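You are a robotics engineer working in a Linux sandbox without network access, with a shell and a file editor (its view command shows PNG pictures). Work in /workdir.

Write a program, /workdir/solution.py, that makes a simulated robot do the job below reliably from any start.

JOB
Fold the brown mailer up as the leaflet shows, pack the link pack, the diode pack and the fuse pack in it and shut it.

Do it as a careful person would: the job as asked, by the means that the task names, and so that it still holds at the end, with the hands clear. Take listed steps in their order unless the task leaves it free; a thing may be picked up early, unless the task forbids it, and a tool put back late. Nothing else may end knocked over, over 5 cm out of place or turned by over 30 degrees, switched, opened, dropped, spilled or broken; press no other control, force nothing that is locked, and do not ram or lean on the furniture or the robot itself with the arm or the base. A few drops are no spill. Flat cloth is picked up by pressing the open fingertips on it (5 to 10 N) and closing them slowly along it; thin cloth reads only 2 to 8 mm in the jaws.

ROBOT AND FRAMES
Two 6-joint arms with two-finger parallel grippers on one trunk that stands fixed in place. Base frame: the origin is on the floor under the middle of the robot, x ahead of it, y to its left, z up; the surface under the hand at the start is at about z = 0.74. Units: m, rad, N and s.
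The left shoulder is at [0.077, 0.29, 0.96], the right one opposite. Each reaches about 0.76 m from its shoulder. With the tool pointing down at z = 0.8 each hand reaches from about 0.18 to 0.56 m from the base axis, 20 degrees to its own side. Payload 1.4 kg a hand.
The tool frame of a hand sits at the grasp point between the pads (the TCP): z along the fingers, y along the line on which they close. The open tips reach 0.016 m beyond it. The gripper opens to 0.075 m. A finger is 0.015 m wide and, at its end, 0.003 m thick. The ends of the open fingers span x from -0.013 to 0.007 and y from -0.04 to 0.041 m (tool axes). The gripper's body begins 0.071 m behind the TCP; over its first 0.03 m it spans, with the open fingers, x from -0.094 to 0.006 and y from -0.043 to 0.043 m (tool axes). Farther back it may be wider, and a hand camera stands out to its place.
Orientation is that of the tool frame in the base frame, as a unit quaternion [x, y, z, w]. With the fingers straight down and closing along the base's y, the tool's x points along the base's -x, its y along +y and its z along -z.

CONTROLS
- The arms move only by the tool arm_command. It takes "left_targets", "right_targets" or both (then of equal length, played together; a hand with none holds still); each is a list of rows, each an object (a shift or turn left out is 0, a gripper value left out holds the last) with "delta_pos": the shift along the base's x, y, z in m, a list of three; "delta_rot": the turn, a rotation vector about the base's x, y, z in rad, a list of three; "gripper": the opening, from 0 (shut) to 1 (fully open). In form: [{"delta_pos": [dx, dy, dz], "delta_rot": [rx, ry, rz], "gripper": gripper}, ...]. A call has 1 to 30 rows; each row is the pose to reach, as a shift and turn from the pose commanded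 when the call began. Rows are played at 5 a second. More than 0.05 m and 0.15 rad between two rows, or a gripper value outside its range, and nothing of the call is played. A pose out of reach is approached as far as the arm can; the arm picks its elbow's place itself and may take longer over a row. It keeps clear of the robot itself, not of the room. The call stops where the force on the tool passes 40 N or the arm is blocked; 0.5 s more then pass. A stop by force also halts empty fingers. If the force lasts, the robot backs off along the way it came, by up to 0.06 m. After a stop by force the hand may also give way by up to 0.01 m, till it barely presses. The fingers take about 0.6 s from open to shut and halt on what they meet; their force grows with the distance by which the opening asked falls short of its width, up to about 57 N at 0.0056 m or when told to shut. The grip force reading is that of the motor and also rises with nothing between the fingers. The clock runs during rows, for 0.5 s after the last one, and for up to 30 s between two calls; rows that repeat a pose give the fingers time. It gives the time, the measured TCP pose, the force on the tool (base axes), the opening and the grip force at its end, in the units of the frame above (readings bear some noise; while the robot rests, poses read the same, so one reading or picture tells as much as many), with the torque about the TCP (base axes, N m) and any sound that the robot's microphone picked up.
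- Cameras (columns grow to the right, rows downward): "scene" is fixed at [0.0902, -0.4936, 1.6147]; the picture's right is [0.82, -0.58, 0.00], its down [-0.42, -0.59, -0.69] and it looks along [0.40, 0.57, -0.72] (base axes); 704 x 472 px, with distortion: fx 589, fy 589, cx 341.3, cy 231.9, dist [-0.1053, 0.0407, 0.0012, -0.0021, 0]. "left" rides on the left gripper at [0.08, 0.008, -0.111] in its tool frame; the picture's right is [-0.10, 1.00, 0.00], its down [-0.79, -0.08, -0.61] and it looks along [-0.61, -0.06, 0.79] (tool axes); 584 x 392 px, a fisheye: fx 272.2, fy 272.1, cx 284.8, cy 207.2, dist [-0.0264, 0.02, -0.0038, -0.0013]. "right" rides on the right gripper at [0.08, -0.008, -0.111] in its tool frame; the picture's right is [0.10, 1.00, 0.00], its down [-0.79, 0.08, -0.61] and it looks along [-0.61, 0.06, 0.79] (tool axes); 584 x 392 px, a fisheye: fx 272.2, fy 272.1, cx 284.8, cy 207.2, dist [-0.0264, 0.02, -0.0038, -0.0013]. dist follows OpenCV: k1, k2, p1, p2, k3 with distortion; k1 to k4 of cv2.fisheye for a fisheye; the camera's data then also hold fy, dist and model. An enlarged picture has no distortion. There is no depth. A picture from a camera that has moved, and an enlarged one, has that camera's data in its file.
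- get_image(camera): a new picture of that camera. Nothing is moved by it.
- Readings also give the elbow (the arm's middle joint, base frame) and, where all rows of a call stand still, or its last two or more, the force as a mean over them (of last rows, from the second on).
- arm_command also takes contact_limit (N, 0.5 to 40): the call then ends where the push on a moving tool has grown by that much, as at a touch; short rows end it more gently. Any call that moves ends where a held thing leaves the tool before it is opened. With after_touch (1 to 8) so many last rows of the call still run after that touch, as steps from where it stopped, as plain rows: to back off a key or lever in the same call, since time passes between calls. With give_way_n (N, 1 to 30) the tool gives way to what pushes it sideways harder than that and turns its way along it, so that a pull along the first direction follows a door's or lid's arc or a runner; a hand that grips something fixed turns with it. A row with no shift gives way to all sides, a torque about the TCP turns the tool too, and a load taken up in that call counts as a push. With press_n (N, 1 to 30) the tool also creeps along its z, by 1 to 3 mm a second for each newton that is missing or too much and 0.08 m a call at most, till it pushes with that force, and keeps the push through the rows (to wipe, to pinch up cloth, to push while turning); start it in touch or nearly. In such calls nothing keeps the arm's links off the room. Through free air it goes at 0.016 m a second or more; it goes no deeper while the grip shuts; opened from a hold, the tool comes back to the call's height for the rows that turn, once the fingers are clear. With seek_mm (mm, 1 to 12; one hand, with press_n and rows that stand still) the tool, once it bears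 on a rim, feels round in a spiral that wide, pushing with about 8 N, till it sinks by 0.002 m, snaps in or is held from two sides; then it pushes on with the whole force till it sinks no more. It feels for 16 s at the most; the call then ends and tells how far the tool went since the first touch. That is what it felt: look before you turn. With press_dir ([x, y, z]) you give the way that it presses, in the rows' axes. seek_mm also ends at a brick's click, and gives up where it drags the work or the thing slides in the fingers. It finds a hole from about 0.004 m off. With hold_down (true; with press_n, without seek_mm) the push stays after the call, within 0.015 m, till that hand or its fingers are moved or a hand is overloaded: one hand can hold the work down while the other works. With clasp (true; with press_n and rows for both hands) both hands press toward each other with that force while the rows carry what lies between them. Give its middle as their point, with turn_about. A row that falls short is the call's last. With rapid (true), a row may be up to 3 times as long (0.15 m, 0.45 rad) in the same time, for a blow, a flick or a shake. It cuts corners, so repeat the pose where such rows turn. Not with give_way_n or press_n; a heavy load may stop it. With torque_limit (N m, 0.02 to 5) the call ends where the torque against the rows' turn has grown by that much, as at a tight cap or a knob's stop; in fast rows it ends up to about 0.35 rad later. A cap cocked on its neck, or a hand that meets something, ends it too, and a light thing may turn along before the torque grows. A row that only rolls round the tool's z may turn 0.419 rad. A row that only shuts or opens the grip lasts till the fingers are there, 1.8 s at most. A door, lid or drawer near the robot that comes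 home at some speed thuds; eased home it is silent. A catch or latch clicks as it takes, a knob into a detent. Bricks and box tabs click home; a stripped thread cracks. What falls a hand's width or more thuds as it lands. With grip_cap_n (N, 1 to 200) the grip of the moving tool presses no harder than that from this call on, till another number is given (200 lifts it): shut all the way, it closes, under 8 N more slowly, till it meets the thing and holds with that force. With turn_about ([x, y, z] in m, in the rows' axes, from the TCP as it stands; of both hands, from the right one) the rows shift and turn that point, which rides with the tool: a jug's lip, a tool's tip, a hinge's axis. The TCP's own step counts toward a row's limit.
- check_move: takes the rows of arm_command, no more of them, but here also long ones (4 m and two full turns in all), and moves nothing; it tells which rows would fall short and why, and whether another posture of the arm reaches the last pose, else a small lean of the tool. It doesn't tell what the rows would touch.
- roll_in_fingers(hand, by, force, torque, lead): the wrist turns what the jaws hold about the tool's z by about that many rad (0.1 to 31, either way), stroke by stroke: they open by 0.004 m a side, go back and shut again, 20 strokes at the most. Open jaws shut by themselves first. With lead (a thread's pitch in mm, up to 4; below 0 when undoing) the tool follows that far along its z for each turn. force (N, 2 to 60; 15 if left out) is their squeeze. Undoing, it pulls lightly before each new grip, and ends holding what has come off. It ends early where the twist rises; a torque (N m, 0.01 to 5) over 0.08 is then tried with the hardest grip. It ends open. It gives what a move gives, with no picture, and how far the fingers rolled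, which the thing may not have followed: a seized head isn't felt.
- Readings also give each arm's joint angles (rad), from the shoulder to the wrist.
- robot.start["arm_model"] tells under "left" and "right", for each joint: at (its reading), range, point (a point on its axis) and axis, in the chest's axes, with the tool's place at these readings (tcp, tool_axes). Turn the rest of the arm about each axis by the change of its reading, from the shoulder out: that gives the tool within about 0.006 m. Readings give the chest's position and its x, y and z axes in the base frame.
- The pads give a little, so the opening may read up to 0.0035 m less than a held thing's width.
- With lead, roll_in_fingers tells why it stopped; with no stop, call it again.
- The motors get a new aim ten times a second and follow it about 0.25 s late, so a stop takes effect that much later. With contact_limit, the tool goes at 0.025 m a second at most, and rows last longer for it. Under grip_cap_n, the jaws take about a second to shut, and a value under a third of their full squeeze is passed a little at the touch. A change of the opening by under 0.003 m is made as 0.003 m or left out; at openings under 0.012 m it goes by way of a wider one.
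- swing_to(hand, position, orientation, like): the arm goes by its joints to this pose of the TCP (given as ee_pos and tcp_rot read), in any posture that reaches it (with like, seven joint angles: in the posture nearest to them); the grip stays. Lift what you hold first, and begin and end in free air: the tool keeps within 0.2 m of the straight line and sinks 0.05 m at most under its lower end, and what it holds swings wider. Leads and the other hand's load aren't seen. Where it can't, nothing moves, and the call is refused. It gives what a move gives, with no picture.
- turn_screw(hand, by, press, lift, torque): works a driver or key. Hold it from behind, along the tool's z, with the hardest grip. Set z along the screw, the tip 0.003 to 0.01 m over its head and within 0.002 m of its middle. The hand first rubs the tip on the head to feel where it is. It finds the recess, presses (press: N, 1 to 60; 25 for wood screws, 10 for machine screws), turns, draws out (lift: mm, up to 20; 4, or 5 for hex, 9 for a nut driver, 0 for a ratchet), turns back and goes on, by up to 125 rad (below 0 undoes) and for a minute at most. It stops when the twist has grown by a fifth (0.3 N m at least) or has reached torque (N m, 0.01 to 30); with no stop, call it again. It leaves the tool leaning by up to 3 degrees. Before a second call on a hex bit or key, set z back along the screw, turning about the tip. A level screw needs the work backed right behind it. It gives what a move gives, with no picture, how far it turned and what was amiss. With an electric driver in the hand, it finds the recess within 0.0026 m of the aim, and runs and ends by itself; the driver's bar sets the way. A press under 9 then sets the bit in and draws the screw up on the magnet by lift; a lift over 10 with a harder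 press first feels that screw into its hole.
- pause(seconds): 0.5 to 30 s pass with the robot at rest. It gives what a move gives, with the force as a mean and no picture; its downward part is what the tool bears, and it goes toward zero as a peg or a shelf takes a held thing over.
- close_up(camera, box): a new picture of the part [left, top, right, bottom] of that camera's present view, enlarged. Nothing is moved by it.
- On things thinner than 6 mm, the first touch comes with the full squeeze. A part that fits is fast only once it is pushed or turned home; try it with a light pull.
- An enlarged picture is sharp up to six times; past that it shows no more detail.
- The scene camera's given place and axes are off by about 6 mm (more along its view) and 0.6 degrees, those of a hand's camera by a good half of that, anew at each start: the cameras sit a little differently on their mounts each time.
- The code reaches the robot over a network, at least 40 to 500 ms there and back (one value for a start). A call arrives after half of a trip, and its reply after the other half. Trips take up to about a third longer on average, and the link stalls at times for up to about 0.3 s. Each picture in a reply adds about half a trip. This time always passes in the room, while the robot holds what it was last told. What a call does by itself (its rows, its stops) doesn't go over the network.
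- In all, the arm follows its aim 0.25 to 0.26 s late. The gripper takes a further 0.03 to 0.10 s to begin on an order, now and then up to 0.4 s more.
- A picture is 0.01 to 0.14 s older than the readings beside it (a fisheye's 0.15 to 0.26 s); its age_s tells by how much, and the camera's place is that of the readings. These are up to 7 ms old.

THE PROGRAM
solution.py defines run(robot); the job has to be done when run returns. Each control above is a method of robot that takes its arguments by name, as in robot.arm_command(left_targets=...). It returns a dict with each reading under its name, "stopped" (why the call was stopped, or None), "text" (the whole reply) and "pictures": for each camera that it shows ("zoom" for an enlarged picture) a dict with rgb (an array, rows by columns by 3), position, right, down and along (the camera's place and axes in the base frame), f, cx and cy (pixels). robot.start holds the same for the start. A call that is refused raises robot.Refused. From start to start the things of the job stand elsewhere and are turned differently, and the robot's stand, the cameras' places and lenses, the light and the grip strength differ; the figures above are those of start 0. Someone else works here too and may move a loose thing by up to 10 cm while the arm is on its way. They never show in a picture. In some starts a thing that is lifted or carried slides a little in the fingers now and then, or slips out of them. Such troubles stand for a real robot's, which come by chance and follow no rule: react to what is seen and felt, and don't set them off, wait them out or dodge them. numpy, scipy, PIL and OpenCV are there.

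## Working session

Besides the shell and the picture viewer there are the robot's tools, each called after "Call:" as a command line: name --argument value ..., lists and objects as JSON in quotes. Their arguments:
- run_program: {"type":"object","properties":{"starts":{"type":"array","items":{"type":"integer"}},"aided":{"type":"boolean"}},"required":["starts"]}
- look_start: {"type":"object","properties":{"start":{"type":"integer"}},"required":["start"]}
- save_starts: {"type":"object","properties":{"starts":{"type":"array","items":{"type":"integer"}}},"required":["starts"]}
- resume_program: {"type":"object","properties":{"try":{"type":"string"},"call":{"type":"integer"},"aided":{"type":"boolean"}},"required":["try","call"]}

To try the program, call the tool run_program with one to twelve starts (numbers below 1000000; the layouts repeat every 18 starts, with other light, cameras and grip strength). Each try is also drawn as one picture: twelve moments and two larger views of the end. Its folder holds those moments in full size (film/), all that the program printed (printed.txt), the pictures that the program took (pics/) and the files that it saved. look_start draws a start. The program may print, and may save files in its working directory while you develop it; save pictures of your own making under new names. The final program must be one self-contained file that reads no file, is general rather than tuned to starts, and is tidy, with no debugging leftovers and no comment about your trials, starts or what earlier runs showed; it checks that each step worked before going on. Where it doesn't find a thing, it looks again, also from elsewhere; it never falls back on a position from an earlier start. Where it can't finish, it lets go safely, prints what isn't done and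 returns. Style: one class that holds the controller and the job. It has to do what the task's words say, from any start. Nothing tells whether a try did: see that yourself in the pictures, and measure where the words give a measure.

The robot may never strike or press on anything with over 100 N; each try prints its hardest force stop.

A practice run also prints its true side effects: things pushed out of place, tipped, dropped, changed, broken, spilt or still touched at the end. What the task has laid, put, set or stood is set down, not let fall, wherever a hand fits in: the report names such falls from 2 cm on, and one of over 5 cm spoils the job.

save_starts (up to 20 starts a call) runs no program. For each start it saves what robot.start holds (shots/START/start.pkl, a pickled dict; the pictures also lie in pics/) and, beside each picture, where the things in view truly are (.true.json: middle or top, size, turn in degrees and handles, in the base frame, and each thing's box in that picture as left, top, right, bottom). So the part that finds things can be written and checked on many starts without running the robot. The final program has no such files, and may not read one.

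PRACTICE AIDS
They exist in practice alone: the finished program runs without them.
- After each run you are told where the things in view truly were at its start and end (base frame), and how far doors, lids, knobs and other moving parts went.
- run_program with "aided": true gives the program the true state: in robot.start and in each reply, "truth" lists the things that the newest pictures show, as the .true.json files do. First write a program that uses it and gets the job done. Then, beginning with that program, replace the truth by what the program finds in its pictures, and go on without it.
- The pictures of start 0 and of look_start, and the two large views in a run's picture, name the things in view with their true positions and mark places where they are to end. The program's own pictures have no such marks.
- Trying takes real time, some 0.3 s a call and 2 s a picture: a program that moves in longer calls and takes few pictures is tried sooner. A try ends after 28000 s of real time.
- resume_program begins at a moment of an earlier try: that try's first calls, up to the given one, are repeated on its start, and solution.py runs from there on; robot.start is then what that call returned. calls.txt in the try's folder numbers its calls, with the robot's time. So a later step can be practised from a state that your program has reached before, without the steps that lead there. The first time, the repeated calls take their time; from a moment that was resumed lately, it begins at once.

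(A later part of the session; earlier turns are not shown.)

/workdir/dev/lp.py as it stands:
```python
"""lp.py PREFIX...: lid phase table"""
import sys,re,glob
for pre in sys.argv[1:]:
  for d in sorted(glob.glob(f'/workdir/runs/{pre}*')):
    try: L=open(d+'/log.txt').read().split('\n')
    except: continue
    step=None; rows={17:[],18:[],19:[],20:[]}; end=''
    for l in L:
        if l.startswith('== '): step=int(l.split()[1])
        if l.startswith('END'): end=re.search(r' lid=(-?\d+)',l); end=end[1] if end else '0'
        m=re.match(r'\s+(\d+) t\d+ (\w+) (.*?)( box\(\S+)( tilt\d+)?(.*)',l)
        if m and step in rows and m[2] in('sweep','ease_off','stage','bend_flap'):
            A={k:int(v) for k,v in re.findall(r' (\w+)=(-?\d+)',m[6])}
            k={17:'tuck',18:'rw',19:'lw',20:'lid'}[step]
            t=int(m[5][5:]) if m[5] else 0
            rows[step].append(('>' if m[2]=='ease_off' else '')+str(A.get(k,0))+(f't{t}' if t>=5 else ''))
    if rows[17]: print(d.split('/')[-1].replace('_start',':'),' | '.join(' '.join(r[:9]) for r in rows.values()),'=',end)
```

```bash
cd /workdir; cat src/d_control.py src/e_seeing.py
```

```text
class Job:
    """The controller of both arms and the job's steps. A step that fails raises RuntimeError."""

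    def __init__(self, robot):
        self.robot, self.reading = robot, robot.start
        self.state = np.zeros(UNKNOWNS)
        self.frame = self.site = on_table(.375, .045, 0)
        self.packs, self.obstacles, self.walls = {}, None, None
        self.holder, self.held, self.hold, self.hold_push, self.hold_lead = None, None, None, None, 0.
        self.mount = {hand: invert(self.read_pose(hand)) @ read_camera(robot.start['pictures'][hand]) for hand in HANDS}
        self.greys = {hand: [] for hand in HANDS}
        self.carrying, self.clicked, self.attempt, self.agreement = False, False, 0, 1.
        self.heading = {hand: np.zeros(6) for hand in HANDS}
        self.forget_aims()

    # ------------------------------------------------------------------ controller

    def forget_aims(self):
        """Takes the arms to be aimed at where they are, as after a stop."""
        self.command = {hand: self.read_pose(hand) for hand in HANDS}
        self.servo_aim = {hand: self.read_joints(hand) for hand in HANDS}
        self.aim = {hand: self.true_joints(hand) for hand in HANDS}
        self.wrench = {hand: np.zeros(6) for hand in HANDS}

    def read_pose(self, hand):
        return pose(self.reading[f'{hand}_ee_pos'], Rotation.from_quat(self.reading[f'{hand}_tcp_rot']).as_matrix())

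    def read_joints(self, hand):
        return np.delete(self.reading[f'{hand}_joint angles'], 2)

    def gap(self, hand):
        return self.reading[f'{hand}_grip_width']

    def offsets(self, hand):
        return self.state[ARM[hand]][:6]

    def true_joints(self, hand, joints=None):
        """The joint readings, corrected for their offsets, sag and backlash."""
        joints = self.read_joints(hand) if joints is None else joints
        slack = BACKLASH * np.tanh((self.servo_aim[hand] - joints) / .004)
        return joints + self.offsets(hand) + sag(*forward(hand, joints)) - slack

    def for_arm(self, hand, T):
        """A base-frame pose as this arm, which stands a little off, has to be told it."""
        return invert(stand_of(hand, self.state[ARM[hand]])) @ T

    def local(self, hand, joints):
        """The tool pose at these joint angles, in the present frame as that hand sees it."""
        return sided(hand, invert(self.for_arm(hand, self.frame)) @ forward(hand, joints)[0])

    def aimed(self, hand):
        return self.local(hand, self.aim[hand])

    def here(self, hand):
        return self.local(hand, self.true_joints(hand))

    def tip(self, hand, at=TIP):
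        return apply(self.here(hand), at)

    def lag(self, hand):
        """From the fingertips to where they are aimed."""
        return apply(self.aimed(hand), TIP) - self.tip(hand)

    def own_axes(self, hand):
        """Turns a vector from the hand's view of the present frame into the base frame."""
        return self.frame[:3, :3] * [1, SIGN[hand], 1]

    def needed_force(self, hand):
        """The push that would bring the fingertips to where they are aimed."""
        T, points, axes = forward(hand, self.aim[hand])
        levers = np.cross(axes, apply(T, TIP) - points) @ self.own_axes(hand)
        compliance = levers.T @ (levers / SERVO[:, None])
        return self.wrench[hand][:3] @ self.own_axes(hand) + np.linalg.solve(compliance, self.lag(hand))

    def servo_pose(self, hand, joints, wrench):
        """The pose to command so that the soft arm comes to these joint angles while it pushes with this wrench."""
        T, points, axes = forward(hand, joints)
        self.heading[hand] = np.clip(self.heading[hand] + (joints - self.aim[hand]) / .002, -1, 1)
        torque = np.cross(axes, apply(T, TIP) - points) @ wrench[:3] + axes @ wrench[3:]
        lead = (FRICTION + BACKLASH) * self.heading[hand] - BIAS + torque / SERVO - sag(T, points, axes)
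        self.aim[hand], self.wrench[hand] = joints, wrench
        self.servo_aim[hand] = np.clip(joints - self.offsets(hand) + lead, LOWEST + .01, HIGHEST - .01)
        return forward(hand, self.servo_aim[hand])[0]

    def waypoint(self, hand, key):
        """Base-frame pose, joint angles, jaw opening and wrench of a key; see move."""
        T, gap, push = (*key, None, None)[:3] if isinstance(key, tuple) else (key, None, None)
        wanted = self.for_arm(hand, self.frame @ sided(hand, T))
        joints = nearest_joints(hand, wanted)
        T = forward(hand, joints)[0]
        if steps_between(T, wanted, .006, .25) > 1:
            raise RuntimeError(f'the {hand} hand cannot reach that far')
        if push is None:
            return T, joints, gap, None
        force, torque = np.r_[push, 0, 0, 0][:6].reshape(2, 3) @ self.own_axes(hand).T
        return T, joints, gap, np.r_[force, SIGN[hand] * torque]

    def move(self, keys, step=.012, angle=.08, hold=0, by_joints=False, **options):
        """Moves each hand in `keys` through its list of keys; both lists are played together.

        A key is a pose, or a tuple of pose, jaw opening and push (a force at the tips, perhaps with a torque); what
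        is left out stays as it was. step and angle (rad) bound each row, and hold repeats the last row.
        """
        paths = {hand: [self.waypoint(hand, key) for key in (path if isinstance(path, list) else [path])]
                 for hand, path in keys.items()}
        rows, stations = [], list(zip(*paths.values()))
        for index, goals in enumerate(stations, 1):
            legs, count = {}, 1
            for hand, (T, joints, gap, wrench) in zip(paths, goals):
                here, before = forward(hand, self.aim[hand])[0], self.wrench[hand]
                change = np.zeros(6) if wrench is None else wrench - before
                count = max(count, steps_between(here, T, step, angle), np.linalg.norm(change[:3]) / 4)
                legs[hand] = (here @ pose(TIP), T @ pose(TIP), self.aim[hand], joints, before, change, gap)
            shares = np.linspace(0, 1, int(np.ceil(count - 1e-6)) + 1)[1:]
            if index == len(stations) and step >= .02:
                shares = np.r_[shares[:-1], 1 - .25 * shares[0], 1]
            for share in shares:
                rows.append({})
                for hand, (A, B, first, last, before, change, gap) in legs.items():
                    joints, margin = inverse(hand, blend(A, B, share) @ pose(-TIP))
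                    if by_joints or margin < .05:
                        joints = first + share * (last - first)
                    T = self.servo_pose(hand, joints, before + share * change)
                    rows[-1][hand] = (off_deck(T, max(gap or 0, self.gap(hand))), gap)
        self.play(rows + rows[-1:] * hold, options)

    def reachable(self, hand, T):
        """Whether a base-frame pose is in easy reach, with the wrist clear of walls, cards and the robot's deck."""
        joints, margin = inverse(hand, self.for_arm(hand, T))
        body = np.vstack([apply(T, [CAMERA, [-.06, 0, -.08]]), forward(hand, joints)[1][3:]])
        return (margin > .05 and joints[2] < 2.7 and not on_grid(self.walls, body).any()
                and (np.maximum(body[:, 0] - .2, body[:, 2] - .905) > 0).all())

    def travel(self, keys, **options):
        """A quick move through free air."""
        self.move(keys, step=.04, angle=.13, by_joints=True, **options)

    def play(self, rows, options):
        """Sends rows of commanded poses and jaw openings, in as many calls as they need.

        Card that slides off a fingertip ends the call and slackens both arms. The aims are then taken up again.
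        """
        interruptions = 0
        while rows:
            last, sent, done = dict(self.command), [], 0
            while done < len(rows) and len(sent) < 30:
                size = max(steps_between(last[hand], T, .049, .149) for hand, (T, _) in rows[done].items())
                share = 1 / max(1, np.ceil(size))
                last.update({hand: blend(last[hand], T, share) for hand, (T, _) in rows[done].items()})
                sent.append((done, {hand: self.row(hand, last[hand], gap) for hand, (_, gap) in rows[done].items()}))
                done += int(share == 1)
            targets = {f'{hand}_targets': [row[hand] for _, row in sent] for hand in rows[0]}
            self.reading = self.robot.arm_command(**targets, **options)
            self.clicked |= 'click' in self.reading['text']
            stop = self.reading['stopped']
            if not stop:
                self.command, rows = last, rows[done:]
                continue
            interruptions += 1
            if 'left the tool' not in stop or self.carrying or interruptions > 4:
                self.forget_aims()
                raise RuntimeError(stop)
            self.command = {hand: self.read_pose(hand) for hand in HANDS}
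            for hand in set(HANDS) - set(rows[0]):
                self.play([{hand: (last[hand], None)}], {})
            row = re.search(r'row (\d+)', stop)
            rows = rows[sent[min(int(row[1]), len(sent)) - 1 if row else -1][0]:]

    def row(self, hand, T, gap):
        start = self.command[hand]
        row = dict(delta_pos=(T[:3, 3] - start[:3, 3]).tolist(),
                   delta_rot=to_vector(T[:3, :3] @ start[:3, :3].T).tolist())
        return row if gap is None else dict(row, gripper=min(1., float(gap) / JAWS))

    def wait(self, seconds):
        self.reading = self.robot.pause(seconds=seconds)

    # ------------------------------------------------------------------ seeing

    def view(self, hand):
        """A new picture of a hand's camera, with what is needed to place it."""
        picture = self.robot.get_image(camera=hand)['pictures'][hand]
        joints = inverse(hand, read_camera(picture) @ invert(self.mount[hand]))[0]
        return dict(prepare(picture, self.greys[hand]), hand=hand, mount=self.mount[hand],
                    joints=self.true_joints(hand, joints) - self.offsets(hand))

    def mailer(self):
        return on_table(*self.state[PLACE])

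    def bend(self, crease):
        return self.state[BENDS][CREASES.index(crease)]

    def assume(self, angles):
        self.state[BENDS][[CREASES.index(crease) for crease in angles]] = list(angles.values())

    def survey(self):
        """Finds the flat blank, calibrates both arms on it from several sides, and maps the table."""
        spread = np.r_[.03, .03, 6, np.full(len(CREASES), .5), ARM_SPREAD, ARM_SPREAD]
        for _ in range(3):
            views = []
            for x, y, z, *turned in SURVEY:
                self.travel({hand: (upright([x, y, z], *turned), 0) for hand in HANDS}, hold=2)
                views += [self.view(hand) for hand in HANDS]
            start = np.zeros(UNKNOWNS)
            start[PLACE] = find_blank(views, start)
            state, _, agree, in_sight = fit(views, start, spread, REACHES)
            if (agree.sum(1) >= .6 * in_sight.sum(1)).all():
                break
        else:
            raise RuntimeError('the flat blank was not found')
        self.state, self.frame = state, on_table(*state[PLACE])
        for hand in HANDS:
            self.aim[hand] = self.aim[hand] + self.offsets(hand)
        self.packs = {name: find_pack(views, state, name) for name in PACKS}
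        obstacles = find_obstacles(views, state, [pack for pack in self.packs.values() if pack])
        self.obstacles = obstacles.astype(np.float32)
        self.walls = grown(cv2.erode(self.obstacles * (GRID[..., 0] > .25), np.ones((11, 11))), .06)

    def rest(self, *hands, at=LOOKOUTS[0]):
        """Brings hands to where they are out of the way and see the mailer."""
        self.frame = self.site
        self.travel({hand: (at, 0, SLACK) for hand in hands}, hold=2)
        for hand in hands:
            aimed, here = (forward(hand, joints)[0] for joints in (self.aim[hand], self.true_joints(hand)))
            if steps_between(shifted(aimed, z=.003), here, .007, .08) > 1:
                # In free air, such an error means that an earlier command fell short.
                self.command[hand] = moved_alike(self.command[hand], shifted(aimed, z=.003), here)
                self.travel({hand: at}, hold=2)
        self.frame = self.mailer()

    def look(self, *hands, expected=()):
        """Finds the mailer with these hands' cameras, from one lookout after another."""
        views = []
        for lookout in LOOKOUTS:
            self.rest(*hands, at=lookout)
            views += [self.view(hand) for hand in hands]
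            if self.locate(views[-2 * len(hands):], dict(expected)):
                break
        else:
            raise RuntimeError('the mailer was not recognised')
        if self.holder and self.held != 'wing':
            self.straighten()

    def locate(self, views, expected):
        """Finds the mailer and its creases' angles anew, if it can; expected gives those that a step has changed."""
        state, self.agreement = refit(views, self.state, expected)
        if self.agreement >= RECOGNISED:
            self.state, self.frame = state, on_table(*state[PLACE])
        return self.agreement >= RECOGNISED
```

```bash
cd /workdir; python3 dev/lp.py 081 | cut -c1-260; python3 dev/lg.py 081_start82 19 19 | cut -c1-220 | sed -e 's/\[[a-z]*([-0-9,]*)[-0-9,]*\] *//g' | head -40
```

```text
081:73 23 32 56 73 94 126 >74 | 69 122 159 >90 | 61 119 140 >79 | 4 5 20 51 73 71 91 = 91
081:74 17 22 46 72 105 143 >85 | 66 121 151 >86 | 57 120 139 >79 | 3 6 16 47 73 70 91 = 0
081:75 18 28 53 75 102 133 >78 78 | 66 122 156 >89 | 45 121 140 >79 | 3 5 19 48 76 73 91 = 0
081:76 15 28 55 73 97 142 >84 | 69 125 156 >88 | 62 120 140 >79 | 3 4 18 46 75 71 91 = 0
081:77 21 36 59 78 104 136 >80 | 68 122 157 >89 | 64 120 139 >79 | 4 6 19 48 77 73 91 = 0
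081:78 24 42 65 83 101 116 >68 | 65 123 154 >87 | 40 41 65 >34 72 124 156 >89 | 5 7 21 45 74 72 91 = 91
081:79 20 36 58 78 102 132 >78 78 78 |  |  |  = 0
081:81 17 31 53 73 99 142 >84 | 69 127 157 >89 | 57 123 139 >79 | 4 6 15 42 70 74 91 = 0
081:82 15 25 49 75 104t5 121t6 >71t6 | 71t6 123t7 152t9 >86t9 | 51 114 131 >74 | 9 10 18 21 = 0
081:84 16 20 32 71 102 142 >84 | 69 119 147 >83 | 60 118 138 >79 | 2 4 17 27 = 0
081:85 19 34 60 76 103 127 >75 | 67 120 151 >86 | 50 100 139 >79 | 3 5 13 22 = 6
081:89 14 23 59 75 100 142 >84 | 65 125 156 >88 | 57 115 137 >78 | 3 5 18 19 21 = 0
== 19 fold the left wing call 391 t 748
392 fold_wing L(85,172,143)e(-3,2,-5)g0.0f[-10,-3,0] box(-3,-8)1 tilt4
393 fold_wing L(84,130,112)e(-4,0,-6)g0.0f[1,1,1]
394 sweep L(20,113,114)e(-1,2,-2)g0.0f[6,3,-2] box(-5,-9)2 tilt4 lw=51
395 sweep L(24,74,116)e(-5,2,-5)g0.0f[0,3,4] box(-5,-10)1 tilt4 lw=114
396 sweep L(59,68,115)e(2,9,-10)g0.0f[0,3,3] box(-0,-17)-1 tilt4 lid=1 lw=131
397 ease_off L(-10,163,133)e(-1,2,-3)g0.0f[5,0,-3] lw=74
LOC v81 [ 0.401  0.015 -0.589] 0.8s 0.91 off(-5,3)-0.3 BAD front=91/100! lfe=90/52! li=91/106! rfe=90/94 rbe=90/74! ro=90/80! ri=92/84! rw=86/58!
400 steady R(-58,66,30)e(-6,4,-13)g2.0f[4,-5,0] box(-4,-8)1 tilt4 lid=4
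401 release R(-59,66,111)e(-1,-0,1)g35f[-1,-1,-4] box(-3,-9)1 tuck=60
LOC v82 [0.398 0.005 0.396] 1.2s 0.93 off(0,1)-0.3 lid=4/-5! tuck=60/63 lw=74/89! rfe=90/93 rbe=90/70! ri=92/82! rw=86/53!
LOC v83 [0.398 0.005 0.493] 0.2s 0.95 off(1,2)-0.4 lid=4/-1 lw=74/78 rfe=90/93 rbe=90/71! ri=92/82! rw=86/53!
```

```bash
cd /workdir; cat dev/harness.py; cat dev/lg.py; cat dev/mk.py
```

```text
# ======================================================================= development harness
import pickle, time, traceback, sys, base64, zlib
TRUE = {'front wall': 'front', 'back wall': 'back', 'lid': 'lid', 'tuck flap': 'tuck'}
for _h in HANDS:
    TRUE.update({f'{_h} {a}': f'{_h} {b}' for a, b in {'front ear': 'front ear', 'back ear': 'back ear', 'outer wall': 'outer', 'wall top': 'top', 'inner wall': 'inner', 'lid wing': 'wing'}.items()})
ABBR = {c: (''.join(w[0] for w in c.split()) if ' ' in c else c) for c in CREASES}
LOG = open('log.txt', 'a')
def log(*a): print(*a, file=LOG, flush=True)
def mm(v): return '(' + ','.join(f'{1000 * x:.0f}' for x in v) + ')'
class Link:
    def __init__(s, robot):
        s.robot, s.n, s.truth, s.when, s.pic, s.tt, s.t = robot, 0, {}, {}, None, 0, 0; s.note(robot.start); s.start, s.Refused = robot.start, robot.Refused
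    def note(s, r):
        s.t = r.get('t', s.t)
        for t in r.get('truth') or []: n = t['name'].replace('brown mailer ', ''); s.truth[n] = t; s.when[n] = s.n
    def __getattr__(s, k):
        f = getattr(s.robot, k)
        def call(**kw):
            s.n += 1; r = f(**kw); s.note(r)
            if k == 'arm_command':
                odd = [l for l in r['text'].split('\n') if not re.match(r"right joints|left joints|stops so far", l) and not re.match(r'(t|(left|right)_[a-z_ ]+|chest [a-z]+|heard|truth[a-z ]*):', l) and l.strip()]
                if odd or r['stopped']: log('  TEXT', s.n, r['stopped'] and r['stopped'][:90], [l[:200] for l in odd[:3]])
            if k == 'get_image': s.pic = r['pictures'][kw['camera']]
            return r
        return call
class Dbg(Job):
    G = None; nv = 0; step = ''; depth = 0; flags = ()
    def angles(s, age=0): L = s.robot; return {c: L.truth[n]['now'] for n, c in TRUE.items() if n in L.truth and L.when[n] >= L.n - age}
    def raw_true(s): m = s.robot.truth['brown mailer']; return on_table(*m['centre'][:2], m['yaw'] + 90) @ pose([-.0012, 0, 0])
    def true_frame(s): return s.G @ s.raw_true()
    def aided(s): return 'brown mailer' in s.robot.truth and s.G is not None
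    def state_text(s):
        if not s.aided(): return ''
        d = place_of(invert(s.mailer()) @ s.true_frame()); tilt = s.robot.truth['brown mailer'].get('tilt')
        moved = ''; seen = s.__dict__.setdefault('packseen', {})
        for n in PACKS:
            t = s.robot.truth.get(n)
            if t and n in seen and np.linalg.norm(np.subtract(t['centre'], seen[n])) > .003: moved += f" [{n[:4]}{mm(t['centre'])}{t['yaw']:.0f},{t.get('tilt')}]"
            if t and (n not in seen or moved): seen[n] = t['centre']
        return moved + f' box{mm(d[:2])}{d[2]:.0f}' + (f' tilt{tilt}' if tilt else '') + ' ' + ' '.join(f'{ABBR[c]}={a:.0f}' for c, a in s.angles().items() if abs(a) > .5)
    def move(s, keys, *a, **k):
        f = sys._getframe(1)
        while f.f_code.co_name in ('travel', 'move'): f = f.f_back
        try: Job.move(s, keys, *a, **k); stop = ''
        except RuntimeError as e: stop = ' STOP ' + str(e)[:160]; raise
        finally:
            txt = ' '.join(f"{h[0].upper()}{mm(s.tip(h))}e{mm(s.tip(h) - apply(s.aimed(h), TIP))}g{1000 * s.gap(h):.1f}f{np.round(np.array(s.reading[h + '_contact_force']) @ s.own_axes(h)).astype(int).tolist()}".replace(' ', '') for h in keys)
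            heard = re.search(r'heard: [^\n]*', s.reading['text'])
            log(f"  {s.robot.n} t{s.robot.t:.0f} {f.f_code.co_name} {txt}{s.state_text()}{' ' + heard[0] if heard else ''}{locals().get('stop', ' CRASH')}")
    def view(s, h):
        v = Job.view(s, h); s.nv += 1; v['n'] = s.nv; L = s.robot
        pickle.dump(dict({k: v[k] for k in ('hand', 'mount', 'joints', 'n')}, picture=L.pic, truth=dict(L.truth), angles=s.angles(10 ** 6), fresh=s.angles(), state=s.state.copy(), G=s.G, step=s.step, call=L.n,
                         arms={h: s.true_joints(h) for h in HANDS}, gaps={h: s.gap(h) for h in HANDS}), open(f'v{s.nv:03d}.pkl', 'wb'))
        return v
    def survey(s):
        Job.survey(s)
        if 'brown mailer' in s.robot.truth: s.G = s.mailer() @ invert(s.raw_true())
        log('  survey', np.round(s.state[PLACE], 3), {n: p and np.round(p[:3], 3).tolist() for n, p in s.packs.items()})
        pickle.dump(dict(state=s.state, obstacles=s.obstacles, walls=s.walls, packs=s.packs, G=s.G), open('survey.pkl', 'wb'))
    def choose_site(s): Job.choose_site(s); log('  site', np.round(place_of(s.site), 3))
    def slide(s, name, *a):
        log('  slide', name, np.round(s.packs[name][:3], 3), a[0], np.round(a[2], 3)); Job.slide(s, name, *a); s.pack_text(name)
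    def pack_text(s, name):
        t = s.robot.truth.get(name); p = s.packs[name]
        log('  pack', name, p and np.round(p[:3], 3), 'true', t and s.aided() and (np.round(apply(s.G, t['centre']), 3), t['yaw'], t.get('tilt'), mm(apply(invert(s.raw_true()), t['centre']))))
    def hover(s, hand, name, *a): T = Job.hover(s, hand, name, *a); s.pack_text(name); return T
    def carry(s, hand, name, *a): Job.carry(s, hand, name, *a); s.pack_text(name)
    def locate(s, views, expected, *a, **k):
        before = s.state.copy(); t0 = time.process_time(); err = None
        err = not Job.locate(s, views, expected, *a, **k)
        pickle.dump(dict(views=[v['n'] for v in views], expected=expected, before=before, after=s.state.copy(), step=s.step), open(f'loc{views[0]["n"]:03d}.pkl', 'wb'))
        txt = f'  LOC v{views[0]["n"]} {np.round(s.state[PLACE], 3)} {time.process_time() - t0:.1f}s {s.agreement:.2f}' + (f' ERR {err}' if err else '')
        if s.aided():
            d = place_of(invert(s.mailer()) @ s.true_frame()); A = s.angles(len(views)); bad = np.hypot(*d[:2]) > .004 or abs(d[2]) > 1.6
            txt += f' off{mm(d[:2])}{d[2]:.1f}' + (' BAD' if bad else '') + ' ' + ' '.join(f'{ABBR[c]}={a:.0f}/{s.bend(c):.0f}' + '!' * int(abs(a - s.bend(c)) > 6) for c, a in A.items() if abs(a - s.bend(c)) > 3 or c in expected)
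            if HELP:
                err = None
                if bad: s.state[PLACE] = place_of(s.true_frame())
                for c, a in A.items():
                    if abs(a - s.bend(c)) > 6: s.state[BENDS][CREASES.index(c)] = a
                s.frame = s.mailer()
        else: txt += ' ' + ' '.join(f'{ABBR[c]}={s.bend(c):.0f}' for c in CREASES if abs(s.bend(c)) > 3)
        log(txt)
        return not err
    def look(s, *hands, **k):
        Job.look(s, *hands, **k)
        if EXTRA:
            for h in hands: EXTRA(s, h)
    def steps(s):
        return [(name, (i, name), *call) for i, (name, *call) in enumerate(Job.steps(s)) if FIRST <= i <= LAST]
    def persist(s, tag, *a):
        i, name = tag; s.step = name; L = s.robot; log(f'== {i} {name} call {L.n} t {L.t:.0f}')
        pickle.dump(dict(job={k: v for k, v in s.__dict__.items() if k != 'robot'} | {'reading': {k: v for k, v in s.reading.items() if k not in ('pictures', 'truth', 'arm_model')}}, link=(L.n, L.truth, L.when), i=i), open(f'state{i:02d}.pkl', 'wb'))
        Job.persist(s, *a)
    def recover(s, e): log('  RECOVER', sys.exc_info()[1]); Job.recover(s, e)
def run(robot):
    link = Link(robot)
    if STATE:
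        j = Dbg.__new__(Dbg); j.__dict__.update(STATE['job']); j.robot = link; link.n, link.truth, link.when = STATE['link']
    else: j = Dbg(link)
    try: MAIN(j)
    except Exception: log(traceback.format_exc()); print(traceback.format_exc()[-600:])
    log('END', j.step, link.n, link.t, j.state_text()); print('END', j.step, link.n, round(link.t), j.state_text())
STATE, FIRST, LAST, HELP, EXTRA, MAIN = None, 0, 99, False, None, lambda j: j.run()
"""lg.py RUN from to [first_line last_line] [all]: compact log; angles only when changed"""
import sys,re,glob
run,a,b=sys.argv[1],int(sys.argv[2]),int(sys.argv[3]); rest=[x for x in sys.argv[4:] if x!='all']; every='all' in sys.argv
on=False; seen={}; box=None; out=[]
for l in open((glob.glob(f'/workdir/runs/{run}/log.txt') or glob.glob(f'/workdir/runs/{run}*/log.txt'))[0]):
    l=l.rstrip()
    if l.startswith('== '): on=a<=int(l.split()[1])<=b
    if 'MISFIT' in l and not every or re.search(r"TEXT \d+ None \['stops so far",l): continue
    m=re.match(r'\s+(\d+) t\d+ (\w+) (.*?)( box\(\S+)( tilt\d+)?(.*)',l)
    if m:
        if m[2] in('rest','survey') and not every: continue
        tail=re.sub(r' \w+=-?\d+','',m[6]); A={k:int(v) for k,v in re.findall(r' (\w+)=(-?\d+)',m[6])}
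        ch=''.join(f' {k}={v}' for k,v in A.items() if abs(v-seen.get(k,0))>=2); seen.update({k:v for k,v in A.items() if abs(v-seen.get(k,0))>=2})
        bx=m[4]+(m[5] or ''); l=f"{m[1]} {m[2]} {re.sub(r'g([0-9]{2})[.][0-9]',lambda x:'g'+x[1],m[3])}{bx if bx!=box else ''}{ch}{tail[:70]}"; box=bx
    elif 'TEXT' in l: l=re.sub(r'stopped in |the force on the tool passed its limit|; the commanded pose.*','',l.split('[')[0] if 'None' not in l else l)[:130]
    if on: out.append(l.strip()[:210])
print('\n'.join(out[int(rest[0]):int(rest[1])] if rest else out))
#!/usr/bin/env python3
"""mk.py [RUN STEP] [NAME=value ...] [extra.py] : solution.py = src + harness"""
import sys,glob,pickle,base64,zlib
src=''.join(open(f).read() for f in sorted(glob.glob('/workdir/src/*.py')))+open('/workdir/dev/harness.py').read()
pos=[a for a in sys.argv[1:] if '=' not in a and not a.endswith('.py')]
if pos:
    f=glob.glob(f'/workdir/runs/{pos[0]}*/state{int(pos[1]):02d}.pkl')[0]; raw=open(f,'rb').read(); st=pickle.loads(raw)
    src+=f"STATE=pickle.loads(zlib.decompress(base64.b64decode({base64.b64encode(zlib.compress(raw))!r}))); FIRST={st['i']}\n"; print('try',f.split('/')[-2],'call',st['link'][0])
for a in sys.argv[1:]:
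    if a.endswith('.py'): src+=open(a).read()
    elif '=' in a: src+=a+'\n'
open('/workdir/solution.py','w').write(src); compile(src,'solution.py','exec')
```

```bash
cd /workdir; for s in 73 78 84 85 89; do echo "--- $s"; python3 dev/lg.py 081_start$s 19 19 | cut -c1-160 | sed -e 's/\[[a-z]*([-0-9,]*)[-0-9,]*\] *//g' | grep -v LOC | head -24; done; echo; python3 dev/lg.py 081_start82 18 18 | cut -c1-160 | sed -e 's/\[[a-z]*([-0-9,]*)[-0-9,]*\] *//g' | grep -v LOC
```

```text
--- 73
== 19 fold the left wing call 373 t 732
374 fold_wing L(86,171,141)e(-2,1,-8)g0.0f[-8,-2,0]
375 fold_wing L(86,131,113)e(-2,1,-5)g0.0f[0,0,2]
376 sweep L(16,114,111)e(-5,3,-5)g0.0f[6,3,-2] box(2,-2)0 tilt3 lw=61
377 sweep L(27,76,115)e(-5,1,-8)g0.0f[0,2,2] box(2,-2)-1 front=88 lw=119
378 sweep L(58,68,117)e(2,8,-11)g0.0f[-1,3,4] box(6,-4)-3 lid=-6 lw=140
379 ease_off L(-9,163,132)e(0,2,-4)g0.0f[5,0,-2] lw=79
382 steady R(-58,66,41)e(-1,4,-3)g2.6f[6,-1,4] box(2,-3)-0 lid=-1
383 release R(-59,65,123)e(-1,-1,2)g34f[-1,0,-3]
--- 78
== 19 fold the left wing call 454 t 1037
455 fold_wing L(88,170,147)e(0,-0,-2)g0.0f[-11,-4,-1] box(-7,-8)-1
456 fold_wing L(87,132,118)e(-1,2,-0)g0.0f[0,1,2] box(-7,-9)-1
457 sweep L(21,114,116)e(-0,3,0)g0.0f[6,4,-3] box(-8,-9)-1 tilt2 front=90 lw=40 rt=89
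458 sweep L(41,81,125)e(11,10,5)g0.0f[4,4,-2] box(-12,-13)-1 tilt1 lid=6
459 sweep L(65,65,123)e(17,18,5)g0.0f[1,6,4] box(-10,-21)-4 lid=3 lw=65
460 ease_off L(-8,161,136)e(1,-0,-0)g0.0f[1,-2,-3] box(-12,-19)-3 lw=34
463 steady R(-64,74,35)e(-5,12,-9)g2.2f[4,-4,2] box(-7,-14)-0 tilt1
464 release R(-62,75,117)e(2,1,3)g35f[-2,0,-4] box(-7,-15)-1 lid=1
469 grip_front R(-60,66,99)e(-2,4,-5)g34f[-4,5,0] box(0,0)-1
470 grip_front R(-60,64,42)e(-3,2,-2)g34f[1,1,3]
471 grip R(-59,62,43)e(-1,0,-1)g2.5f[1,0,5] box(-1,-0)-1
472 take_hold R(-60,62,41)e(-2,0,-3)g2.5f[0,0,12] box(-2,-0)-1
473 fold_wing L(88,171,144)e(1,1,-4)g0.0f[-10,-3,-1]
474 fold_wing L(84,131,115)e(-4,1,-4)g0.0f[5,1,0]
475 sweep L(15,111,116)e(-7,0,-1)g0.0f[5,4,-2] box(-2,1)-1 lw=72
476 sweep L(25,75,120)e(-6,-2,0)g0.0f[4,3,-4] lid=-1 lw=124
477 sweep L(56,67,118)e(2,4,-2)g0.0f[-1,2,4] box(0,0)-2 lid=-7 lw=156
478 ease_off L(-12,160,135)e(-3,-1,-1)g0.0f[1,-1,-3] lw=89
481 steady R(-58,65,42)e(-0,3,-2)g2.5f[6,-4,1] box(-1,-1)-0 tilt1 lid=-1
482 release R(-56,66,126)e(2,1,4)g35f[0,0,-4] box(-1,-2)-0
--- 84
== 19 fold the left wing call 370 t 867
371 fold_wing L(85,175,143)e(-3,5,-5)g0.0f[-8,-2,-1]
372 fold_wing L(83,130,114)e(-5,-0,-5)g0.0f[1,0,1]
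373 sweep L(16,113,113)e(-6,2,-3)g0.0f[5,4,-3] box(1,-3)-0 tilt3 lw=60
374 sweep L(25,75,115)e(-7,-1,-8)g0.0f[0,3,3] box(1,-3)-0 front=88 lw=118
375 sweep L(57,69,118)e(1,6,-9)g0.0f[-1,3,4] box(4,-6)-2 lid=-5 lw=138
376 ease_off L(-9,165,135)e(0,4,-1)g0.0f[0,-1,-3] lw=79
380 steady R(-55,64,42)e(3,2,-2)g2.5f[5,-2,3] box(1,-3)0 back=89 lid=-1
381 release R(-54,64,123)e(1,-1,1)g34f[-1,0,-3]
--- 85
== 19 fold the left wing call 363 t 798
364 fold_wing L(86,174,142)e(-2,4,-7)g0.0f[-8,-3,-1] box(-6,-8)-1
365 fold_wing L(84,129,112)e(-4,-1,-6)g0.0f[5,1,0]
366 sweep L(17,112,112)e(-4,1,-5)g0.0f[5,3,-3] box(-7,-8)-1 tilt1 lw=50
367 sweep L(29,82,117)e(-1,6,-6)g0.0f[0,5,4] box(-9,-10)-2 lw=100
368 sweep L(57,64,117)e(2,9,-9)g0.0f[-1,3,4] box(-5,-14)-3 lid=-8 lw=139
369 ease_off L(-9,164,134)e(-1,3,-2)g0.0f[1,-1,-3] lw=79
372 steady R(-66,71,33)e(-8,9,-11)g2.2f[4,-3,1] box(-8,-11)-0 lid=-1
373 release R(-64,71,113)e(2,-0,0)g35f[-1,1,-4]
--- 89
== 19 fold the left wing call 371 t 711
372 fold_wing L(85,172,145)e(-3,2,-3)g0.0f[-9,-3,-1]
373 fold_wing L(84,132,116)e(-4,2,-2)g0.0f[0,1,2]
374 sweep L(17,114,114)e(-4,3,-2)g0.0f[5,3,-3] box(-0,-4)-0 tilt3 lw=57
375 sweep L(27,75,114)e(-5,1,-8)g0.0f[1,4,3] box(-0,-5)-0 lw=115
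376 sweep L(58,69,121)e(2,9,-6)g0.0f[0,3,3] box(3,-8)-2 lid=-5 lw=137
377 ease_off L(-12,164,135)e(-4,2,-1)g0.0f[2,-1,-2] lw=78
380 steady R(-57,66,41)e(1,4,-3)g2.6f[5,-2,3] box(0,-4)0 lid=-1
381 release R(-55,65,124)e(2,-1,3)g34f[0,0,-4]

== 18 fold the right wing call 371 t 704
372 fold_wing R(87,172,146)e(-1,2,-2)g0.0f[-10,-1,-1]
373 fold_wing R(85,129,116)e(-3,-1,-2)g0.0f[1,0,2]
374 sweep R(21,112,117)e(-6,0,-3)g0.0f[6,2,-2] box(-5,-0)-1 tilt6 lid=4 lw=3 rw=71
375 sweep R(28,75,122)e(-3,-2,-1)g0.0f[1,2,4] box(-4,-0)0 tilt7 rw=123
376 sweep R(48,66,119)e(5,4,-2)g0.0f[-1,0,4] box(-2,-2)1 tilt9 lid=8 lw=1 rw=152
377 ease_off R(-3,160,140)e(-0,-1,-1)g0.0f[5,-1,-2] rw=86
380 steady L(59,79,103)e(-1,7,-14)g2.3f[-3,-2,12] box(-13,-2)1 tilt15 lid=12 lw=-1
381 grip_front R(-54,64,100)e(-2,2,-3)g33f[-5,4,0] box(-14,-2)1 tilt14
382 grip_front R(-58,60,43)e(-5,-2,-1)g33f[0,0,3] box(-15,-2)1 tilt12 lid=10
383 grip R(-67,60,40)e(-15,-2,-4)g2.0f[0,1,2] box(-15,-3)1 tilt9 lid=7
384 take_hold R(-67,60,33)e(-15,-2,-10)g2.0f[-1,1,7] L(52,78,108)e(-4,0,3)g2.3f[-3,-2,6] 
385 release L(51,133,183)e(-1,1,-4)g35f[-8,-5,0] box(-14,-3)2 tilt5
388 steady R(-59,63,31)e(-6,1,-13)g2.0f[4,-5,1] box(-5,-4)1 tilt4
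391 steady R(-58,65,31)e(-5,3,-13)g2.0f[4,-4,0] box(-3,-7)1 tilt4
```

```bash
cd /workdir; sed -n 1,135p src/a_geometry.py
```

```text
"""Folds the brown mailer, packs the link, diode and fuse packs in it and shuts it.

Lengths are in metres and angles in degrees, joint angles in radians. The mailer's frame lies on the table under the
middle of its floor, with x toward the lid and y to the left. Hand poses in it are written as for the left hand and
are mirrored for the right one, so y always points to the hand's own side.
"""
import re

import cv2
import numpy as np
from scipy.ndimage import map_coordinates
from scipy.spatial.transform import Rotation

DEG = np.pi / 180
X, Y, Z = np.eye(3)
TABLE = 0.74
LEFT, RIGHT = HANDS = ('left', 'right')
SIGN = {LEFT: 1, RIGHT: -1}
OTHER = {LEFT: RIGHT, RIGHT: LEFT}
MIRROR = np.diag([1., -1, 1, 1])
SHOULDER = {hand: np.array([.06, .3 * k, .96]) for hand, k in SIGN.items()}

# The arms: joint ranges, servo stiffness, friction band, backlash and sag under load, from shoulder to wrist.
HOME = np.array([0, 0, np.pi / 2, np.pi / 2, np.pi / 2, 0])
LOWEST = np.array([-2.583, -1.5359, .0349, -1.5359, .0349, -2.0595])
HIGHEST = np.array([3.019, 2.0595, 3.0543, 1.5359, 3.1067, 2.0595])
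SERVO = np.array([80., 80, 80, 10, 10, 10])
FRICTION = np.array([.006, .028, .015, .014, .015, .014])
BIAS = np.array([0, .004, .002, .001, 0, 0])
BACKLASH = np.array([.0033, .0012, 0, .002, .0014, .0008])
SAG = np.array([0, .0009, .001, .008, .005, 0])
DOWN = np.diag([-1., 1, -1])
TIP = np.array([.001, 0, .016])
WRIST = np.array([-.044, 0, -.1663])
CAMERA = np.array([.09, 0, -.12])
JAWS = .075


def turn(axis, degrees):
    """Rotation matrix about a unit axis."""
    cross = np.array([[0, -axis[2], axis[1]], [axis[2], 0, -axis[0]], [-axis[1], axis[0], 0]])
    return np.eye(3) + np.sin(degrees * DEG) * cross + (1 - np.cos(degrees * DEG)) * cross @ cross


def from_vector(vector):
    return Rotation.from_rotvec(vector).as_matrix()


def to_vector(matrix):
    return Rotation.from_matrix(matrix).as_rotvec()


def unit(vectors):
    return vectors / (np.linalg.norm(vectors, axis=-1, keepdims=True) + 1e-12)


def pose(position, rotation=np.eye(3)):
    T = np.eye(4)
    T[:3, :3], T[:3, 3] = rotation, position
    return T


def on_table(x, y, yaw):
    return pose([x, y, TABLE], turn(Z, yaw))


def place_of(T):
    """x, y and yaw of a frame that lies on the table."""
    return np.array([T[0, 3], T[1, 3], np.arctan2(T[1, 0], T[0, 0]) / DEG])


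def invert(T):
    return pose(-T[:3, :3].T @ T[:3, 3], T[:3, :3].T)


def apply(T, points):
    return np.asarray(points, float) @ T[:3, :3].T + T[:3, 3]


def blend(A, B, share):
    rotation = from_vector(share * to_vector(B[:3, :3] @ A[:3, :3].T)) @ A[:3, :3]
    return pose(A[:3, 3] + share * (B[:3, 3] - A[:3, 3]), rotation)


def steps_between(A, B, step, angle):
    """How many steps of the given length and angle (rad) lead from A to B."""
    return max(np.linalg.norm(B[:3, 3] - A[:3, 3]) / step, np.linalg.norm(to_vector(B[:3, :3] @ A[:3, :3].T)) / angle)


def moved_alike(T, A, B):
    """A pose, shifted and turned as much as it takes to get from A to B."""
    return pose(T[:3, 3] + B[:3, 3] - A[:3, 3], B[:3, :3] @ A[:3, :3].T @ T[:3, :3])


def shifted(T, x=0., y=0., z=0.):
    return pose([x, y, z]) @ T


def backed(T, distance):
    return T @ pose([0, 0, -distance])


def sided(hand, T):
    return T if hand == LEFT else MIRROR @ T @ MIRROR


def forward(hand, joints):
    """Tool pose, points on the joints' axes and those axes, in the base frame."""
    k = SIGN[hand]
    points = np.array([[.06, 0, -.0409], [.08, 0, 0], [.08, 0, .264], [.325, 0, .324], [.3645, 0, .25],
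                       [.325, 0, .2146], [.281, 0, .0837]]) + SHOULDER[hand] * [0, 1, 1]
    axes = np.array([-k * Z, Y, Y, Y, k * X, k * Z])
    rotation = DOWN
    for i in range(6):
        R = turn(axes[i], (joints[i] - HOME[i]) / DEG)
        points[i + 1:] = (points[i + 1:] - points[i]) @ R.T + points[i]
        axes[i + 1:] = axes[i + 1:] @ R.T
        rotation = R @ rotation
    return pose(points[6], rotation), points[:6], axes


def inverse(hand, T):
    """Joint angles for a tool pose, and the margin to their limits (below zero: out of reach)."""
    k = SIGN[hand]
    wrist = apply(T, WRIST) - SHOULDER[hand]
    azimuth = np.arctan2(wrist[1], wrist[0])
    R = turn(Z, -azimuth / DEG) @ T[:3, :3] @ DOWN
    pitch = np.arctan2(R[0, 2], R[2, 2])
    out, up = np.hypot(wrist[0], wrist[1]) + .074 * np.sin(pitch) - .02, wrist[2] + .074 * np.cos(pitch)
    upper, lower = .264, np.hypot(.245, .06)
    stretch = (out ** 2 + up ** 2 - upper ** 2 - lower ** 2) / (2 * upper * lower)
    bend = np.arccos(np.clip(stretch, -1, 1))
    shoulder = np.arctan2(out, up) - np.arctan2(lower * np.sin(bend), upper + lower * np.cos(bend))
    elbow = bend + np.arctan2(.06, .245)
    joints = np.array([-k * azimuth, shoulder, elbow, pitch - shoulder - elbow + np.pi,
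```

```bash
cd /workdir; python3 dev/lp.py 080 | cut -c1-260;  python3 dev/lp.py 077 | cut -c1-260
```

```text
080:41 17 26 60 79 109 130t7 125t5 >76 76t5 | 69 124 153t6 >86t6 | 48 111 140 >80 | 3 5 18 45 73 72 91 = 91
080:46 15 21 46 79 114 144 127 >84 | 39 75t9 95t10 >41t7 | 55 119 138 >78 | 4 6 19 20 21 12 21t15 11 8 = 10
080:49 14 20 50 78 110 144 129 >84 | 66 121 155 >88 | 59 120 138 >78 | 2 5 17 22 32 10 24t18 = 21
080:53 13 18 30 59 101 151 136 >89 | 65 124 162 >92 | 65 117 137 >78 | 3 5 18 19 20 8 21t21 = 10
080:56 18 23 31 77 113 120t13 120t8 >71 | 66 120 159 >90 | 59 125 142 >80 | 5 8 18 48 74 73 91 = 0
080:58 15 21 53 79 112 146 128 >85 | 71 118 154 >87 | 59 116 142 >80 | 3 5 15 32 58 66 91 = 0
080:60 10 12 13 10 12 13 10 12 13 |  |  |  = 0
080:61 15 21 43 77 106 112t18 113t18 >67t11 | 65 129t5 171t6 >97t6 | 47 120 136 >77 | 12 16 22 23 22 0 0 13 14 = 25
080:65 14 19 38 78 108 145t5 127t5 >85 | 67 123 157 >89 | 56 118 144 >82 | 4 6 20 45 74 71 91 = 0
080:66 20 24 32 47 54 41 41 52 71 | 70 121 157 >89 | 67 120 148 >84 | 4 6 19 49 76 69 91 = 0
080:68 14 19 44 76 99 147 129 >86 | 65 123 162 >92 | 62 122 140 >80 | 4 6 20 48 73 69 91 = 0
080:69 17 22 52 79 95t6 104t33 101t33 >60t31 |  |  |  = 0
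077:36 19 67 110 138t5 128t5 >81 | 72 120 152 >86 | 56 117 147 >83 | 3 6 18 47 72 71 91 = 0
077:37 19 70 102 125t7 120t6 >73 | 70 122 160 >91 | 64 125 152 >86 | 3 6 21 51 73 70 91 = 0
077:39 18 71 112 144 129 >84 | 68 118 157 >89 | 62 119 142 >81 | 3 5 20 48 76 73 91 = 0
077:41 16 25 26 20 21 28 38t5 38t34 41t21 |  |  |  = 0
077:43 20 72 108 128t7 128t6 >76 | 69 122 156 >88 88 119 154 >91 | 61 125 148 >84 84 118 155 >91 | 4 6 20 51 77 71 91 = 0
077:45 18 71 106 130 131 >78 | 71 125 159 >90 | 62 123 146 >83 | 4 6 21 49 76 72 91 = 0
077:46 18 72 106 143 126 >83 | 71 121 150 >85 | 61 117 141 >80 | 3 5 21 52 76 71 91 = 0
077:52 18 64 108 146 130 >85 | 71 120 153 >87 | 64 119 139 >79 | 4 6 21 52 74 70 91 = 91
077:53 16 36 52 64 64 >36 46 64 102 | 65 127 165 >94 | 64 116 138 >78 78 115 149 >87 | 3 6 22 51 74 69 91 = 0
```

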